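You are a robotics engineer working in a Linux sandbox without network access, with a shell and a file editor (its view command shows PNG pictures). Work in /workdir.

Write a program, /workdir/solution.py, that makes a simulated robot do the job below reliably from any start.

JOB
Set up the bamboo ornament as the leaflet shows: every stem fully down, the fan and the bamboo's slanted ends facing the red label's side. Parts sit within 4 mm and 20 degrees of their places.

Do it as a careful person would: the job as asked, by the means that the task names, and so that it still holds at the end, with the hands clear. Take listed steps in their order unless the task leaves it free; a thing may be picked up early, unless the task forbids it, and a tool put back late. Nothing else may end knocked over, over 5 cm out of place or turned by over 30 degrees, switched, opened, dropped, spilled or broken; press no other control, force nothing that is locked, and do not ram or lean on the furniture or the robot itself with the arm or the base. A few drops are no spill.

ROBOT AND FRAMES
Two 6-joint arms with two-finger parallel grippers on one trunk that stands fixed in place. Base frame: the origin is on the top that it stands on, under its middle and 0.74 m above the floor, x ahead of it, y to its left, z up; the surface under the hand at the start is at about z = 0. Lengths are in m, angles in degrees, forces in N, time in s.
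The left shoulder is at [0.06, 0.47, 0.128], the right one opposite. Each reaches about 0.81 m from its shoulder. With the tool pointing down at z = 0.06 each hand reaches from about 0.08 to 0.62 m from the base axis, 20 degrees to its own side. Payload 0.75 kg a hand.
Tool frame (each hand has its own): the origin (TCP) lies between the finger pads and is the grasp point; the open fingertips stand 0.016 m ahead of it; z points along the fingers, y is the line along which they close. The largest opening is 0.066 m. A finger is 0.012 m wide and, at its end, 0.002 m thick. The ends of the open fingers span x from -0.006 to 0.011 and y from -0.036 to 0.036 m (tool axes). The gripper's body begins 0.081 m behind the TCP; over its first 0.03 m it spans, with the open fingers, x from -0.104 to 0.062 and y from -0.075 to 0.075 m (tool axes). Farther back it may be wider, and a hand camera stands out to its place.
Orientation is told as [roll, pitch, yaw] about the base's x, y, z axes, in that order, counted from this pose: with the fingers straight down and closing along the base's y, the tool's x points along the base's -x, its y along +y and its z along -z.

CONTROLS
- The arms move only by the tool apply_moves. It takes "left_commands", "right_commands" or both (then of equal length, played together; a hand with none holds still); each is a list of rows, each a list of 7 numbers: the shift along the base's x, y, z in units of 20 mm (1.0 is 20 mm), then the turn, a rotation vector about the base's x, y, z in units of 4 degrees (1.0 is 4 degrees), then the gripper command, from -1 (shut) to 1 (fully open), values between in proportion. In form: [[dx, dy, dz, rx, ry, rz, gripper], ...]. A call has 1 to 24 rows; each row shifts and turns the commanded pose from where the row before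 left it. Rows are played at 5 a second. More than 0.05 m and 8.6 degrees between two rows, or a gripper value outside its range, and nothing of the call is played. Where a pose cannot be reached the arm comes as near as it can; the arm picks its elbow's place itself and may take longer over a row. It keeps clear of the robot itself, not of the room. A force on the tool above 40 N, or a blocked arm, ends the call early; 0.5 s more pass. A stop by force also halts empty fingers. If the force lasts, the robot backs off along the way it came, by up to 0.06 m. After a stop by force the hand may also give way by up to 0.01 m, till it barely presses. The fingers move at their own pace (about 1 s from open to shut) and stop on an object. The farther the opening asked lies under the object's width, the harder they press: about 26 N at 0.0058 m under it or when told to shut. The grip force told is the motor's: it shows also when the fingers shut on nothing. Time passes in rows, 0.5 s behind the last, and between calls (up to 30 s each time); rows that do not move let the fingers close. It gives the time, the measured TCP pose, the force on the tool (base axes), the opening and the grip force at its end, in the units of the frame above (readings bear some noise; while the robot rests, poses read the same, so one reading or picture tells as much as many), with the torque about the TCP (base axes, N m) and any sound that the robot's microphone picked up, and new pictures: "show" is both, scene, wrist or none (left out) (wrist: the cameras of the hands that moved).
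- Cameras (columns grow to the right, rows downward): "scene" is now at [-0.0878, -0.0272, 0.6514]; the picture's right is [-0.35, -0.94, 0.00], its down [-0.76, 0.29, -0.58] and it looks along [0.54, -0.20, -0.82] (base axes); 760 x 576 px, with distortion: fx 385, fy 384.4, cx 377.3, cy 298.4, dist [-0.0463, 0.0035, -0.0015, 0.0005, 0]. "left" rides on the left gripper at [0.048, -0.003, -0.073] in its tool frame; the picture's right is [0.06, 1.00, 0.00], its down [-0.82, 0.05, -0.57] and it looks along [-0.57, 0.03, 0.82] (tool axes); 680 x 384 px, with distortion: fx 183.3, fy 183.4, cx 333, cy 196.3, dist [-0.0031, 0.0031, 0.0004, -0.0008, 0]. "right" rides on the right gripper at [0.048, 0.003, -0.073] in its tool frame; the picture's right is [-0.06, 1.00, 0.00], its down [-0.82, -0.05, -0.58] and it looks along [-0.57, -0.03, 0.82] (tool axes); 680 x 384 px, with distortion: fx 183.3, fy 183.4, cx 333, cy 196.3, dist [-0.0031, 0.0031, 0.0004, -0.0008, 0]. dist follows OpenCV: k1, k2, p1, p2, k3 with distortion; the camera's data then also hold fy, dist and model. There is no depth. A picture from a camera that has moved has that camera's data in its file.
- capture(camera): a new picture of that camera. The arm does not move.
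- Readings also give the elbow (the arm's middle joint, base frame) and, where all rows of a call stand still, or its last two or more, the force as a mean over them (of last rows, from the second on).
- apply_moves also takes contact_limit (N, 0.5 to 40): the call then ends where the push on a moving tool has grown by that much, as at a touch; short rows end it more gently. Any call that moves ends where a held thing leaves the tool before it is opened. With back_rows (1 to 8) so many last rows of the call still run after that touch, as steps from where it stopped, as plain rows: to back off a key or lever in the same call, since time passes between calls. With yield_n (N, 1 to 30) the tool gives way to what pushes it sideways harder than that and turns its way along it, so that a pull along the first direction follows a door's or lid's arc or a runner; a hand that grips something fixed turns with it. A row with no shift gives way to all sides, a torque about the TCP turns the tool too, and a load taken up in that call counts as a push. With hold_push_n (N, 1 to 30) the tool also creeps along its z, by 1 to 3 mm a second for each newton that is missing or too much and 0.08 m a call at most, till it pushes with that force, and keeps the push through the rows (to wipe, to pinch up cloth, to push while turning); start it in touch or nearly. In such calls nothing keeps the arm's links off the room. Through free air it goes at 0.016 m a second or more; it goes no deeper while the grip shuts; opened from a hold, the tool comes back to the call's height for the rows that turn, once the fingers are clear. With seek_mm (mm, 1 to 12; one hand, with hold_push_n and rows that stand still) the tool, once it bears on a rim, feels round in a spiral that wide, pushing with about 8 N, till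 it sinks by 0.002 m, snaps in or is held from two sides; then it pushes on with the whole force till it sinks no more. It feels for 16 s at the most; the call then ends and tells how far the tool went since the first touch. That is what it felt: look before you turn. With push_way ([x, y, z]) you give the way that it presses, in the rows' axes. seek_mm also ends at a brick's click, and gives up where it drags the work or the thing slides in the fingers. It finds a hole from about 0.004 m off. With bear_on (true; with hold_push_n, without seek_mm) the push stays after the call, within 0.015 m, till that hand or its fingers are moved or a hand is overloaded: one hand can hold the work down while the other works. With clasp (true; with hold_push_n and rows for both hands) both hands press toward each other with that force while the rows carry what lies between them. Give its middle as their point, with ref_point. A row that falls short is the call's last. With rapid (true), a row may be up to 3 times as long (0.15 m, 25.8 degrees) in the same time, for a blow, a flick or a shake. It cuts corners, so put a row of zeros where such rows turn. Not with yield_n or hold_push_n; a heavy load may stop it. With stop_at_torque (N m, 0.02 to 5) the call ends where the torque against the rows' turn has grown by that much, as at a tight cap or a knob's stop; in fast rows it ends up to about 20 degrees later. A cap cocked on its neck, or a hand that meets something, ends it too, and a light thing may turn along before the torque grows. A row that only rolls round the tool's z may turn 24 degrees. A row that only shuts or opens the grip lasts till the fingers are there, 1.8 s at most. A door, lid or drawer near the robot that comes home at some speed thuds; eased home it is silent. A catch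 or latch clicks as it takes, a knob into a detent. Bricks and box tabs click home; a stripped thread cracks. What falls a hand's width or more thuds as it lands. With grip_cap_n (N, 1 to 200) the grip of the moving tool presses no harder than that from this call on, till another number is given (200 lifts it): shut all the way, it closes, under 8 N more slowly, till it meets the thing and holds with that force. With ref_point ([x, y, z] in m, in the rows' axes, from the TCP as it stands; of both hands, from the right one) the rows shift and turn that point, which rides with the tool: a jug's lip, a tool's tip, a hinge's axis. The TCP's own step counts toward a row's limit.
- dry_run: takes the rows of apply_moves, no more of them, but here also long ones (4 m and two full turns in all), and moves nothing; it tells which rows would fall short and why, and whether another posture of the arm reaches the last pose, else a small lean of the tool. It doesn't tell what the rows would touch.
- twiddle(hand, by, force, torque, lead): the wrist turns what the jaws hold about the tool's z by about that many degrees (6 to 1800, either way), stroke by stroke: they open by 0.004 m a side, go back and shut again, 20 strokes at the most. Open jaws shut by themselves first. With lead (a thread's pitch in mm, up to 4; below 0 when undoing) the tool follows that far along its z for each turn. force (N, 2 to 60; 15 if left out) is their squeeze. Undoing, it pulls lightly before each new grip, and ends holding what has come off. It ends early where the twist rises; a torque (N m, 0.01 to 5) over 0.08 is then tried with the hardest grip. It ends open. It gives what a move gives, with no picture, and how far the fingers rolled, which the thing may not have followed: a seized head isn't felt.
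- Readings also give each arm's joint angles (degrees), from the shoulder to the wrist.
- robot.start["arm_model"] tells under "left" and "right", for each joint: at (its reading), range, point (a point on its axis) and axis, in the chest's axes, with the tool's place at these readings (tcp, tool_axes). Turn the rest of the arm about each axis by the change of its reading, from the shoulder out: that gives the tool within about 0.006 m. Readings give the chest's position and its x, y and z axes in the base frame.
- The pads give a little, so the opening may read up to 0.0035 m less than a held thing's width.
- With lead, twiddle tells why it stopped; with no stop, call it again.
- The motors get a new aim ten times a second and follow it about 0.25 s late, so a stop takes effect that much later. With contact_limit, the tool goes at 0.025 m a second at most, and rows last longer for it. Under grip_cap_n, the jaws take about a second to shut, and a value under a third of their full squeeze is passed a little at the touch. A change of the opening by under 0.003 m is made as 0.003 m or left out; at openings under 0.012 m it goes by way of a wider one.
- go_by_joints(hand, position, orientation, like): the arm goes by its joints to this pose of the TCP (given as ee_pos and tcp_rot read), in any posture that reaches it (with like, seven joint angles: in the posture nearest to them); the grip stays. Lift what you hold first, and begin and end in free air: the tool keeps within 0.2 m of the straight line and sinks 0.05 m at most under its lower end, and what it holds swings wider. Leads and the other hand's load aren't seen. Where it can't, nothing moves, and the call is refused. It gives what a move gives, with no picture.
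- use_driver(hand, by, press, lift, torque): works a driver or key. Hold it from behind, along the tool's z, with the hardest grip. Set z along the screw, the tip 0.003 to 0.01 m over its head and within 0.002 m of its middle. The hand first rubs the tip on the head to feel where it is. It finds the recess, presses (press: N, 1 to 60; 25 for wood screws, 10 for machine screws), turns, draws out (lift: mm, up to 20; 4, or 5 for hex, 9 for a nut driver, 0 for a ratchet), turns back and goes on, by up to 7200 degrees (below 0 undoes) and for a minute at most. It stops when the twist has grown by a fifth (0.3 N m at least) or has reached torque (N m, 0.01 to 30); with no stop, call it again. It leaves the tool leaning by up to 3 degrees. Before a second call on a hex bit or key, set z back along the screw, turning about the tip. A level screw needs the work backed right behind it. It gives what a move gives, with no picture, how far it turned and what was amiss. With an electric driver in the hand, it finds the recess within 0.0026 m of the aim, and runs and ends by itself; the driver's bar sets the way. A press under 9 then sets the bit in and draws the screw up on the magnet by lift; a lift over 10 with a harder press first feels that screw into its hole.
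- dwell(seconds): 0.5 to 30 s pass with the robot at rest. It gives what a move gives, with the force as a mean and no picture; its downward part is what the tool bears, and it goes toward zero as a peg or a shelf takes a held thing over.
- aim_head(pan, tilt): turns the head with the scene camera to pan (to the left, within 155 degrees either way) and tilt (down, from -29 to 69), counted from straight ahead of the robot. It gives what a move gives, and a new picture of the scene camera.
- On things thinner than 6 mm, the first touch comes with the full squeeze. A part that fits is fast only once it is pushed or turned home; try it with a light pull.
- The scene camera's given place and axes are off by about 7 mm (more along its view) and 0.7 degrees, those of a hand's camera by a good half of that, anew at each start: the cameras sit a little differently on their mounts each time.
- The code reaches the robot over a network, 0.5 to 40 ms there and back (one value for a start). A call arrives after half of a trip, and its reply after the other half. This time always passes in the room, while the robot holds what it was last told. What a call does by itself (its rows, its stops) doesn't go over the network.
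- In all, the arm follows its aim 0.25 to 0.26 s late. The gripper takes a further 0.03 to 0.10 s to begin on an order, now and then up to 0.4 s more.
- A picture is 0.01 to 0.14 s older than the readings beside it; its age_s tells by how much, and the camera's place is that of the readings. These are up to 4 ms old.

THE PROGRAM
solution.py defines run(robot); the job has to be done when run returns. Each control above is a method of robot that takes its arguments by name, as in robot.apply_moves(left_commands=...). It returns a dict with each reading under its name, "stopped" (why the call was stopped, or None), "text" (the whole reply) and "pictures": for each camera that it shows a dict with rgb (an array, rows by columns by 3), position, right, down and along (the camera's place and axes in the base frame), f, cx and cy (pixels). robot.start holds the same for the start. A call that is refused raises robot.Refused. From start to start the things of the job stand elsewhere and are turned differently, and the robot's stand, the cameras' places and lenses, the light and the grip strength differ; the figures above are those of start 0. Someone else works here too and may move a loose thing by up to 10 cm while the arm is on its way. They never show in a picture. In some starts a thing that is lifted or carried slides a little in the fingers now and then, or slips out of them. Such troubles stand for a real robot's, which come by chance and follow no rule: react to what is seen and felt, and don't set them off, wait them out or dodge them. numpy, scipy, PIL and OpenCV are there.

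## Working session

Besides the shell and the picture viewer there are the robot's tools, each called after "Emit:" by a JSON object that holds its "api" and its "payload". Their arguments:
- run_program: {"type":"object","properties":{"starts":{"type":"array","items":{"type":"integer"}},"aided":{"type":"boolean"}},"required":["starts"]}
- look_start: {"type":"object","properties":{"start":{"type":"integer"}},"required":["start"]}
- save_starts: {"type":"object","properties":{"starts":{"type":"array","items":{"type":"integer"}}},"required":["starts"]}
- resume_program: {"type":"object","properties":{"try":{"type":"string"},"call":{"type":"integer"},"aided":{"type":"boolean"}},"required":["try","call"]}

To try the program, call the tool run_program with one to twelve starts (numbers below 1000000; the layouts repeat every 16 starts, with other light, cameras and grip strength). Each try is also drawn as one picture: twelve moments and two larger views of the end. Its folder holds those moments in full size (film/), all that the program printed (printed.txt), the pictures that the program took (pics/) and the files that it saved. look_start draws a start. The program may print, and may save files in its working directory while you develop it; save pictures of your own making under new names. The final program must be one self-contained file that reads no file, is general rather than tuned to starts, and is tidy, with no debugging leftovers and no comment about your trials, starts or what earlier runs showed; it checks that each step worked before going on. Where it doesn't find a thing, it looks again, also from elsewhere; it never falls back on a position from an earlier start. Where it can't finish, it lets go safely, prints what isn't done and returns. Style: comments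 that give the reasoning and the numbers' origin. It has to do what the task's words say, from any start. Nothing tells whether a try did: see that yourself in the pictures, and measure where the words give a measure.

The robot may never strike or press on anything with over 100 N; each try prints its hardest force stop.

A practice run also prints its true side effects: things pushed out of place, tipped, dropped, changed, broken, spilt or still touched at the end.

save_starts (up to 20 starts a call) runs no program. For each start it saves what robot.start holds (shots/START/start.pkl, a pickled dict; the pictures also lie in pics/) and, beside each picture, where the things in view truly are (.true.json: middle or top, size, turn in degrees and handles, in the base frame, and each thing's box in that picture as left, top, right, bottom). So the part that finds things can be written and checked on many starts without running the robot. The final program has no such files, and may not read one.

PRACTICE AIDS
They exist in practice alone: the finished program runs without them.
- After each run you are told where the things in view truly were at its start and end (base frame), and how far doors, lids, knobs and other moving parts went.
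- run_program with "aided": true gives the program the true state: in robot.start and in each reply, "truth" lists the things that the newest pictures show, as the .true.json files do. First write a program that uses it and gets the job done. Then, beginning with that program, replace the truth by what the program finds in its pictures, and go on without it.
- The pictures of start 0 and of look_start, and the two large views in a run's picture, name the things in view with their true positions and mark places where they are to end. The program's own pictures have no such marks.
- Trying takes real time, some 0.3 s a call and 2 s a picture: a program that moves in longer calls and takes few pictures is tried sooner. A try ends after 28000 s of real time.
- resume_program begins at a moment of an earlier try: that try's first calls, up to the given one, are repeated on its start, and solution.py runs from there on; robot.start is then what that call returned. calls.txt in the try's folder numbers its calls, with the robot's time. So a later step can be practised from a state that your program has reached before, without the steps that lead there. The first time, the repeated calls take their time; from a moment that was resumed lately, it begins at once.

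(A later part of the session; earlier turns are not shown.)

```bash
cd /workdir && sed -n '27,175p' runs/012_start15/log.txt | cut -c1-230 | grep -v 'settle\|first_grasp\|seating'
```

```text
[140 c29 cpu44] pick ('right', 'short bamboo', 'h86 t0 d-7 az80', 'TRUE-me [-1.7 -0.8 -0.2] tilt 0/1 yaw -142.0/-142')
      fit#50 short bamboo [18] 0.64/192 [ 0.7 -0.8  0.5  0.6 -0.2  0. ]
       shut 26.4 23.7
     pick -> width 26.4 force [-0.2 -2.3 -4.5]
[169 c37 cpu45] insert ('right', 'turned 0')
      fit#51 short bamboo [19, 20] 0.71/220 [ 0.1  1.1 -0.4  0.2 -0.3 -5.2]
     sight -> foot [-6.2  2.1 33.7] axis [ 2.2 -0.9] TRUE-me [ 0.2 -0.3 -2.1] tilt 3/2 yaw -88.0/-93
      fit#52 short bamboo [21, 22] 0.70/253 [ 0.4 -0.3 -0.3 -0.   0.3  3.1]
     sight -> foot [-2.1 -0.3  8. ] axis [0.5 0.2] TRUE-me [ 0.9 -0.2 -1.5] tilt 1/1 yaw -82.0/-84
     lower (-1.1 0.9 3.4|3.1) (-0.9 0.7 2.5|1.8) (-1.5 -1.3 -1.6|4.4) (-1.6 -1.1 -5.8|3.5) (-2.0 -1.3 -10.4|3.1) (-2.4 -1.4 -15.5|4.1) (-2.4 -1.5 -21.3|4.1)
      fit#53 short bamboo [23, 24] 0.72/199 [-0.6  0.1  0.8  0.3 -1.1  0.3]
     sight -> foot [ -1.1  -0.7 -21. ] axis [-0.   0.3] TRUE-me [ 0.5 -0.9 -2.5] tilt 0/0 yaw -81.0/-84
      fit#54 short bamboo [25, 26] 0.66/297 [-0.  -0.4  1.1  0.2 -0.6  7.4]
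     check -> short bamboo True z 1.1 yaw 11.8 TRUE-me [ 0.1  0.2 -0.6] tilt 0/1 yaw -75.0/-76
[199 c59 cpu50] pick ('right', 'short bamboo', 'h86 t0 d0 az60', 'TRUE-me [ 0.1  0.2 -0.6] tilt 0/1 yaw -75.0/-76')
      fit#55 short bamboo [27] 0.77/182 [-0.2 -1.3  0.8 -0.5 -0.3 -1.4]
       shut 26.7 23.5
     pick -> width 26.7 force [ 0.1  0.5 -5.3]
[215 c67 cpu51] insert ('right', 'turned 0')
      fit#56 short bamboo [28, 29] 0.66/224 [-0.2  0.9 -0.4 -0.3 -1.5 -0.3]
     sight -> foot [ 3.4 -0.2 25.2] axis [-1.5  0.8] TRUE-me [ 0.5 -0.9 -1.7] tilt 1/2 yaw -86.0/-88
      fit#57 short bamboo [30, 31] 0.65/248 [ 0.  -0.1  0.1  0.5  0.7  0.3]
     sight -> foot [-1.   1.1 12.3] axis [ 0.3 -0.9] TRUE-me [ 0.1 -1.3 -1.8] tilt 2/1 yaw -86.0/-88
     lower (-0.9 -1.2 7.7|3.3) (-1.1 -1.8 2.6|3.4) (-1.8 -1.2 -0.0|-0.6) (-0.9 -0.5 -2.7|4.3) (-0.8 -0.3 -8.2|4.3) (-1.6 -0.1 -13.7|2.3) (-1.8 -0.2 -19.2|4.3)
      fit#58 short bamboo [32, 33] 0.74/239 [-0.1 -0.1  0.2 -0.2 -2.2  3.1]
     sight -> foot [  0.6  -1.7 -19.5] axis [-0.9  0.6] TRUE-me [-0.2 -0.1 -2. ] tilt 1/1 yaw -85.0/-85
      fit#59 short bamboo [34, 35] 0.87/280 [ 0.1 -0.2  1.3  0.2 -0.5  0.9]
     check -> short bamboo True z 1.3 yaw 4.1 TRUE-me [-0.1 -0.6 -0.8] tilt 0/1 yaw -82.0/-84
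[242 c88 cpu54] fill ================ 1 middle bamboo
[242 c88 cpu55] pick ('right', 'middle bamboo', 'h116 t0 d0 az10', 'TRUE-me [-0.6  0.2  0.1] tilt 0/0 yaw -22.0/-24')
      fit#60 middle bamboo [36] 0.50/169 [-0.8 -0.3  0.   0.1 -0.1  0.4]
[253 c92 cpu56] recover ('TROUBLE', Trouble('the middle bamboo is not where it was'), [0.0567, 0.066])
[253 c92 cpu56] search 
      fit#61 short bamboo [37, 38, 39, 40, 41] 0.86/104 [ 1.1  0.3 -1.3 -0.2 -0.3 -1.9]
      fit#62 tall bamboo [37, 38, 39, 40, 41] 0.90/173 [ 0.1 -0.5 -0.9 -0.5  0.   1.2]
      fit#63 pine sprig [37, 38, 39, 40, 41] 0.89/208 [-0.9 -0.6 -0.3 -0.5  0.1  0. ]
      fit#64 pine sprig [37, 38, 39, 40, 41] 0.87/160 [-0.5  0.5  0.9 -0.1 -0.4  0. ]
      fit#65 berry sprig [37, 38, 39, 40, 41] 0.98/142 [-0.2  0.7 -0.2  0.3 -0.1  0. ]
      fit#66 plum blossom sprig [37, 38, 39, 40, 41] 0.85/110 [ 0.5 -0.8  0.4 -0.5 -0.   0. ]
      fit#67 gold fan [37, 38, 39, 40, 41] 0.93/95 [-0.4 -0.2 -0.3  0.5 -0.5 -4.4]
      fit#68 kale rosette [37, 38, 39, 40, 41] 0.97/120 [ 0.   0.8  0.3 -0.4 -0.1  0. ]
[298 c102 cpu63] take_stock 5
    find middle bamboo 5 0.90/191 [187.7 -19.8   5.1] [-0.  0.  1.]
     take_stock -> 
       short bamboo [ 310.2 -189.6   32.7] [-0. -0.  1.] -74 
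       middle bamboo [187.7 -19.9   5.1] [-0.  0.  1.] -20 
       tall bamboo [192.3  90.3   5.4] [0. 0. 1.] -54 
       pine sprig [ 176.9 -397.9   14.6] [-0.3  1.  -0. ] -163 
       pine sprig [182.1 -97.6  15. ] [-0.1 -1.  -0. ] 173 
       berry sprig [ 264.9 -363.8    5.3] [-0.  0.  1.] -147 
       plum blossom sprig [ 268.3 -436.2    6.4] [-0. -0.  1.] -0 
       gold fan [113.9  -0.6   6.3] [-0. -0.  1.] 127 
       kale rosette [  89.5 -143.9    0.3] [-0.  0.  1.] -63 
       stands [((83, 64), array([155.6,  37.6])), ((64, 64), array([ 303.7, -397.4]))] leaflet (array([ 445.7, -242.7]), -88)
[298 c102 cpu71] pick ('right', 'middle bamboo', 'h116 t0 d0 az10', 'TRUE-me [-0.7  0.9  1.4] tilt 0/0 yaw -22.0/-20')
      fit#89 middle bamboo [42] 0.59/180 [-0.8  0.1  1.2 -0.3 -0.1 -3.6]
       shut 26.4 24.0
     pick -> width 26.4 force [ 1.2 -1.  -5.3]
[323 c110 cpu72] insert ('right', 'turned 0')
      fit#90 middle bamboo [43, 44] 0.72/232 [ 0.2  0.4 -0.4  0.  -0.7  0.2]
     sight -> foot [ 3.   9.6 29.4] axis [-2.   1.4] TRUE-me [ 0.3 -0.7 -0.9] tilt 2/2 yaw -86.0/-87
      fit#91 middle bamboo [45, 46] 0.73/238 [-0.1 -0.   0.5  0.5  2.1 -1.5]
     sight -> foot [-0.6  2.  13.8] axis [-0.1 -2.1] TRUE-me [ 0.4 -1.3 -1.2] tilt 1/2 yaw -86.0/-89
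     lower (0.2 -0.7 8.5|2.2) (-0.3 -1.8 3.8|2.6) (-0.9 -2.4 3.6|-1.8) (-1.0 -1.7 2.6|-3.4) (0.6 0.5 2.9|-4.0) (1.9 2.2 2.7|2.0) (0.2 1.2 1.7|1.6) (-1.1 -0.0 1.3|1.8) (0.1 2.2 1.1|9.2) (0.2 1.9 1.1|3.4) (0.0 1.2 1.3|6.3) (-0.2 -0.
      fit#92 middle bamboo [47, 48] 0.69/234 [-1.2  0.8  2.2 -0.1  0.2 -3.5]
     sight -> foot [0.2 0.5 3.5] axis [-3.3 -6.9] TRUE-me [-1.  -3.3 -2.3] tilt 6/8 yaw -90.0/-92
      fit#93 middle bamboo [49, 50] 0.68/236 [ 1.1 -0.2 -0.   0.5  1.  -0.7]
     sight -> foot [-0.7  1.9 12.8] axis [-0.1 -1.2] TRUE-me [-0.6 -2.6 -1.3] tilt 0/1 yaw -86.0/-88
     lower (-1.1 1.4 9.9|2.1) (-0.1 0.3 6.8|1.9) (-0.4 0.6 3.3|3.1) (0.1 0.7 1.6|6.7) (0.2 1.0 1.5|8.1) (0.2 0.9 1.7|8.1) (0.0 0.8 2.0|8.7) (0.1 0.7 2.0|9.7) (0.7 0.9 2.0|11.0) (0.7 1.0 2.4|9.6) (0.8 -2.0 2.6|5.4) (0.8 -2.1 2.5|5.
      fit#94 middle bamboo [51, 52] 0.67/227 [-0.6  0.7  0.9 -0.8 -0.7 -2.2]
     sight -> foot [-0.3  0.3  2.4] axis [-3.6 -5.7] TRUE-me [-1.2 -2.7 -1.4] tilt 4/7 yaw -86.0/-89
      fit#95 middle bamboo [53, 54] 0.67/215 [-0.5 -0.3  1.3  0.5  1.2  2.8]
     sight -> foot [-0.9  3.3 14.5] axis [-0.1 -1.4] TRUE-me [-0.3 -2.5 -2. ] tilt 1/1 yaw -85.0/-85
     lower (-0.6 1.4 12.6|2.3) (0.8 -0.8 9.9|2.0) (0.7 -1.1 4.1|1.8) (0.3 -1.5 2.3|7.4) (0.1 -0.6 2.3|1.4) (-0.1 2.1 2.0|11.7) (-0.9 1.3 2.1|5.0) (-2.1 -0.3 2.3|4.0) (-2.0 -1.8 2.2|0.6) (-2.2 -2.1 2.0|0.4) (-2.1 -1.8 2.0|2.0) (-1.
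      fit#96 middle bamboo [55, 56] 0.70/220 [-0.5 -0.2 -1.  -0.1  1.4 -3.2]
     sight -> foot [-0.6  1.8  0.7] axis [ 0.1 -3.1] TRUE-me [ 0.1 -4.7 -1.1] tilt 0/3 yaw -85.0/-88
      fit#97 middle bamboo [57, 58] 0.63/219 [ 0.1 -0.1  1.   0.3  0.2  0.8]
     sight -> foot [-1.5  3.2 14.4] axis [-0.2 -0.5] TRUE-me [ 0.5 -4.7 -1.9] tilt 2/1 yaw -85.0/-87
     lower (-0.4 2.3 13.2|2.3) (-0.4 0.8 6.5|2.0) (-0.8 -1.6 1.6|2.5) (-0.8 -1.7 1.5|0.1) (-0.7 -1.6 1.2|-0.6) (-0.6 -1.7 1.2|0.2) (-0.3 -1.4 1.1|1.3) (0.8 0.4 1.0|-0.2) (1.9 2.8 0.7|8.7)
      fit#98 middle bamboo [59, 60] 0.67/218 [ 0.1 -0.3 -0.3 -1.4 -0.5 -0.3]
     sight -> foot [-0.5  1.4  0.4] axis [1.  0.7] TRUE-me [ 0.8 -3.5 -0.9] tilt 3/1 yaw -85.0/-87
[438 c234 cpu81] recover ('TROUBLE', Trouble('the middle bamboo did not go into its hole'), [0.026, 0.066])
[438 c234 cpu82] insert ('right', 'turned 0')
      fit#99 middle bamboo [61, 62] 0.62/207 [-0.2  0.7  1.6 -0.2 -3.2  3.9]
     sight -> foot [ 4.   4.9 24.4] axis [-1.   3.1] TRUE-me [ 0.  -2.3 -2.8] tilt 3/3 yaw -85.0/-84
      fit#100 middle bamboo [63, 64] 0.67/214 [-1.3 -0.5  1.4  1.   0.8  1. ]
     sight -> foot [-1.1  2.1 12.6] axis [-0.6 -1.1] TRUE-me [-0.5 -3.8 -4.1] tilt 1/1 yaw -90.0/-87
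     lower (-2.3 -0.2 8.5|1.8) (1.2 0.4 6.4|2.8) (0.6 -0.7 4.4|6.2) (0.2 3.2 3.9|12.0) (0.4 2.2 4.0|5.9) (0.2 1.2 4.4|7.6) (0.0 0.3 4.7|8.7) (0.2 0.3 4.6|13.8) (1.0 1.2 4.4|18.5) (0.9 1.2 4.6|15.5) (0.8 0.7 4.8|14.7) (0.7 0.6 5.0|
      fit#101 middle bamboo [65, 66] 0.52/158 [ -4.3   1.3   3.7  -1.2  -9.3 -13.5]
      fit#102 middle bamboo [65, 66] 0.49/167 [ -6.8   2.5   7.4  -1.6  -8.9 -11. ]
[479 c268 cpu86] recover ('TROUBLE', Unseen('the middle bamboo is not seen in the fingers'), [0.026, 0.066])
[479 c268 cpu86] put_down 
[500 c276 cpu86] search 
      base True [-0.4  1.2  0.1]
      fit#103 short bamboo [67, 68, 69, 70, 71] 0.94/47 [-1.4 -0.7  1.6  0.1  0.6  1.7]
      fit#104 tall bamboo [67, 68, 69, 70, 71] 0.84/199 [ 1.2 -0.4 -2.8 -0.  -0.1  1.1]
      fit#105 pine sprig [67, 68, 69, 70, 71] 0.87/119 [ 0.4 -0.5  0.4  0.3  0.3  0. ]
      fit#106 pine sprig [67, 68, 69, 70, 71] 0.93/97 [ 0.9  0.1 -1.1  0.1  0.5  0. ]
      fit#107 berry sprig [67, 68, 69, 70, 71] 0.96/51 [ 0.6 -1.1  0.6 -0.1  0.1  0. ]
      fit#108 plum blossom sprig [67, 68, 69, 70, 71] 0.90/77 [-1.2  0.7 -0.4 -0.1  0.6  0. ]
      fit#109 gold fan [67, 68, 69, 70, 71] 0.90/77 [-0.1 -0.5 -0.6  1.5 -0.3 -6. ]
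      fit#110 kale rosette [67, 68, 69, 70, 71] 0.89/96 [-1.6 -0.5 -0.5  0.1  0.5  0. ]
[536 c285 cpu93] take_stock 5
    find middle bamboo 5 0.72/300 [339.2  -5.3   2.6] [-0.1  1.   0. ]
     take_stock -> 
       short bamboo [ 307.7 -189.    34.7] [ 0. -0.  1.] -72 
       middle bamboo [339.   -4.7   2.9] [-0.1  1.   0. ] -174 
       tall bamboo [192.6  89.    4.7] [0. 0. 1.] -63 
       pine sprig [ 176.7 -397.4   14.6] [-0.3  1.  -0. ] -163 
       pine sprig [181.9 -96.   14.6] [-0.1 -1.  -0. ] 172 
       berry sprig [ 264.  -361.5    6.5] [-0.  0.  1.] -147 
       plum blossom sprig [ 266.2 -435.     5.6] [ 0. -0.  1.] -0 
       gold fan [112.8  -0.9   5.6] [0. 0. 1.] 121 
       kale rosette [  88.1 -142.1   -0.3] [-0. -0.  1.] -63 
       stands [((83, 64), array([155.6,  37.6])), ((64, 64), array([ 303.7, -397.4]))] leaflet (array([ 445.7, -242.7]), -88)
[536 c285 cpu99] recover ('TROUBLE', Trouble('no way was found to take the middle bamboo'), [0.066, 0.066])
[536 c285 cpu99] search 
      fit#129 short bamboo [72, 73, 74, 75, 76] 0.94/35 [-1.8  0.9 -0.5  0.7 -0.  -2.6]
      fit#130 tall bamboo [72, 73, 74, 75, 76] 0.84/249 [ 0.   0.4  1.3  0.3 -0.   6.8]
      fit#131 pine sprig [72, 73, 74, 75, 76] 0.93/144 [-0.5  0.5 -0.3 -0.4  0.1  0. ]
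      fit#132 pine sprig [72, 73, 74, 75, 76] 0.86/224 [-0.3 -0.4  0.6 -0.1  0.   0. ]
      fit#133 berry sprig [72, 73, 74, 75, 76] 0.97/67 [-0.5  1.3 -1.  -0.3  0.1  0. ]
      fit#134 plum blossom sprig [72, 73, 74, 75, 76] 0.89/63 [ 0.1 -0.7 -0.1 -0.4 -0.3  0. ]
      fit#135 gold fan [72, 73, 74, 75, 76] 0.81/102 [-0.6  1.3  0.1 -1.   0.3  3.7]
      fit#136 kale rosette [72, 73, 74, 75, 76] 0.99/167 [ 1.4  0.2  0.3 -0.1 -0.1  0. ]
[585 c294 cpu110] take_stock 5
    find middle bamboo 5 0.83/304 [320.8 139.1  13.3] [ 0.1 -1.  -0. ]
     take_stock -> 
```

```bash
cd /workdir && ls -la . src dev runs && wc -l src/*.py
```

```text
.:
total 344
drwxr-xr-x 11 agent agent   4096 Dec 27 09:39 .
drwxr-xr-x 22 root  root    4096 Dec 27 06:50 ..
-rw-r--r--  1 agent agent    659 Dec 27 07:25 an3.py
-rw-r--r--  1 agent agent    747 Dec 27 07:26 an4.py
-rw-r--r--  1 agent agent   2018 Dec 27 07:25 an5.py
-rwxr-xr-x  1 agent agent    100 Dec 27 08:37 build.sh
-rw-r--r--  1 agent agent   2094 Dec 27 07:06 cal1.py
-rw-r--r--  1 agent agent   2127 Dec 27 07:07 cal2.py
-rw-r--r--  1 agent agent   2038 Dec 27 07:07 cal3.py
drwxr-xr-x  2 agent agent   4096 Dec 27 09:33 dev
-rw-r--r--  1 agent agent    418 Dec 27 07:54 dv.py
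-rw-r--r--  1 agent agent   1393 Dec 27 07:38 fake.py
-rw-r--r--  1 agent agent    462 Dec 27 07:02 geo.py
-rw-r--r--  1 agent agent   1689 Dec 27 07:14 grip1.py
-rw-r--r--  1 agent agent   5390 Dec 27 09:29 lib.py
-rw-r--r--  1 agent agent    808 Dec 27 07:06 mont.py
-rw-r--r--  1 agent agent    229 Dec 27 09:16 par.sh
drwxr-xr-x  2 agent agent   4096 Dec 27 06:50 pics
drwxr-xr-x 32 agent agent   4096 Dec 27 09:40 runs
drwxr-xr-x 38 agent agent   4096 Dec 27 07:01 shots
-rw-r--r--  1 agent agent 116363 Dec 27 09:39 solution.py
drwxr-xr-x  2 agent agent   4096 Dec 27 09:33 src
drwxr-xr-x  2 agent agent   4096 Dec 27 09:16 src_old1
drwxr-xr-x  2 agent agent   4096 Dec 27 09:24 src_old2
drwxr-xr-x  3 agent agent   4096 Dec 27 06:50 start0
-rw-r--r--  1 agent agent    158 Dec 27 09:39 sub.py
-rw-r--r--  1 agent agent   2204 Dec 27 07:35 t1.py
-rw-r--r--  1 agent agent    288 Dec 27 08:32 t10.py
-rw-r--r--  1 agent agent    865 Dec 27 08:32 t11.py
-rw-r--r--  1 agent agent   2393 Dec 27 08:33 t12.py
-rw-r--r--  1 agent agent    877 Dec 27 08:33 t13.py
-rw-r--r--  1 agent agent    796 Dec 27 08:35 t14.py
-rw-r--r--  1 agent agent    888 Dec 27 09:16 t15.py
-rw-r--r--  1 agent agent    659 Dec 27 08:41 t16.py
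-rw-r--r--  1 agent agent   1339 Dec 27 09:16 t17.py
-rw-r--r--  1 agent agent   1436 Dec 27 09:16 t18.py
-rw-r--r--  1 agent agent   1500 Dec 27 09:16 t19.py
-rw-r--r--  1 agent agent   1706 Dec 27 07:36 t2.py
-rw-r--r--  1 agent agent    516 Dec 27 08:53 t20.py
-rw-r--r--  1 agent agent    522 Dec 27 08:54 t21.py
-rw-r--r--  1 agent agent    608 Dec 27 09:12 t22.py
-rw-r--r--  1 agent agent    546 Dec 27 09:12 t23.py
-rw-r--r--  1 agent agent   1227 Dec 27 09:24 t24.py
-rw-r--r--  1 agent agent    683 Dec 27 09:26 t25.py
-rw-r--r--  1 agent agent    814 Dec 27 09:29 t26.py
-rw-r--r--  1 agent agent   1682 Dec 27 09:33 t27.py
-rw-r--r--  1 agent agent    434 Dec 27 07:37 t3.py
-rw-r--r--  1 agent agent    405 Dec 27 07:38 t4.py
-rw-r--r--  1 agent agent    748 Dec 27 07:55 t5.py
-rw-r--r--  1 agent agent   1163 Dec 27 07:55 t6.py
-rw-r--r--  1 agent agent    701 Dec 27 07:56 t7.py
-rw-r--r--  1 agent agent   1414 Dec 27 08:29 t8.py
-rw-r--r--  1 agent agent   2332 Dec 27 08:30 t9.py
-rw-r--r--  1 agent agent    820 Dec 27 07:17 tip1.py
-rw-r--r--  1 agent agent    350 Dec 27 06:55 tl.py
drwxr-xr-x  2 agent agent   4096 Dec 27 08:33 v
-rw-r--r--  1 agent agent   2753 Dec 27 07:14 vis0.py

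dev:
total 64
drwxr-xr-x  2 agent agent 4096 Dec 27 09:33 .
drwxr-xr-x 11 agent agent 4096 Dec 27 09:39 ..
-rw-r--r--  1 agent agent 2056 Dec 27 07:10 base.py
-rw-r--r--  1 agent agent 1214 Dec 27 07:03 e1.py
-rw-r--r--  1 agent agent 1847 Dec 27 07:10 e2.py
-rw-r--r--  1 agent agent 1846 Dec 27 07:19 e3.py
-rw-r--r--  1 agent agent 8438 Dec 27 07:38 e4.py
-rw-r--r--  1 agent agent 4636 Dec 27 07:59 e5.py
-rw-r--r--  1 agent agent 1742 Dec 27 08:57 e6.py
-rw-r--r--  1 agent agent 3617 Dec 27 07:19 kin.py
-rw-r--r--  1 agent agent 7434 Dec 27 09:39 trace.py
-rw-r--r--  1 agent agent  749 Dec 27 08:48 util.py

runs:
total 128
drwxr-xr-x 32 agent agent 4096 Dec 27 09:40 .
drwxr-xr-x 11 agent agent 4096 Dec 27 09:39 ..
drwxr-xr-x  3 agent agent 4096 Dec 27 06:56 002_start8
drwxr-xr-x  4 agent agent 4096 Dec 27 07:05 004_start0
drwxr-xr-x  4 agent agent 4096 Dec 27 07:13 005_start0
drwxr-xr-x  4 agent agent 4096 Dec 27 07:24 006_start10
drwxr-xr-x  4 agent agent 4096 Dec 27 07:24 006_start3
drwxr-xr-x  4 agent agent 4096 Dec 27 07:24 006_start8
drwxr-xr-x  4 agent agent 4096 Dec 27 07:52 007_start0
drwxr-xr-x  4 agent agent 4096 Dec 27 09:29 007_start15
drwxr-xr-x  4 agent agent 4096 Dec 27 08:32 008_start32
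drwxr-xr-x  4 agent agent 4096 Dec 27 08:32 008_start33
drwxr-xr-x  4 agent agent 4096 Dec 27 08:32 008_start34
drwxr-xr-x  4 agent agent 4096 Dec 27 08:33 008_start35
drwxr-xr-x  4 agent agent 4096 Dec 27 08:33 008_start36
drwxr-xr-x  4 agent agent 4096 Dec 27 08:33 008_start37
drwxr-xr-x  4 agent agent 4096 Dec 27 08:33 008_start38
drwxr-xr-x  4 agent agent 4096 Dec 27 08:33 008_start39
drwxr-xr-x  4 agent agent 4096 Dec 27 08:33 009_start40
drwxr-xr-x  4 agent agent 4096 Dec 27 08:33 009_start41
drwxr-xr-x  4 agent agent 4096 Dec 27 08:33 009_start42
drwxr-xr-x  4 agent agent 4096 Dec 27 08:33 009_start43
drwxr-xr-x  4 agent agent 4096 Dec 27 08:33 009_start44
drwxr-xr-x  4 agent agent 4096 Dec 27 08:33 009_start45
drwxr-xr-x  4 agent agent 4096 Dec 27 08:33 009_start46
drwxr-xr-x  4 agent agent 4096 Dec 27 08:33 009_start47
drwxr-xr-x  4 agent agent 4096 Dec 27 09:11 010_start0
drwxr-xr-x  4 agent agent 4096 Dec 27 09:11 010_start3
drwxr-xr-x  4 agent agent 4096 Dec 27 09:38 011_start0
drwxr-xr-x  4 agent agent 4096 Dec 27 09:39 011_start15
drwxr-xr-x  4 agent agent 4096 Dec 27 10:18 012_start0
drwxr-xr-x  4 agent agent 4096 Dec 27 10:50 012_start15

src:
total 136
drwxr-xr-x  2 agent agent  4096 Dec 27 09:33 .
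drwxr-xr-x 11 agent agent  4096 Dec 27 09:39 ..
-rw-r--r--  1 agent agent  2787 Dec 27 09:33 a_head.py
-rw-r--r--  1 agent agent  6696 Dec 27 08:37 b_kin.py
-rw-r--r--  1 agent agent  4936 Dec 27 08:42 bb_looks.py
-rw-r--r--  1 agent agent 10432 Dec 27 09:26 c_parts.py
-rw-r--r--  1 agent agent 13196 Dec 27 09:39 d_arm.py
-rw-r--r--  1 agent agent 10654 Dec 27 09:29 e_view.py
-rw-r--r--  1 agent agent  6322 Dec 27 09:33 f_scene.py
-rw-r--r--  1 agent agent 21425 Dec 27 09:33 g_find.py
-rw-r--r--  1 agent agent 14377 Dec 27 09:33 h_plan.py
-rw-r--r--  1 agent agent 18104 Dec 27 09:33 i_job.py
    96 src/a_head.py
   137 src/b_kin.py
    88 src/bb_looks.py
   198 src/c_parts.py
   268 src/d_arm.py
   217 src/e_view.py
   139 src/f_scene.py
   404 src/g_find.py
   255 src/h_plan.py
   388 src/i_job.py
  2190 total
```

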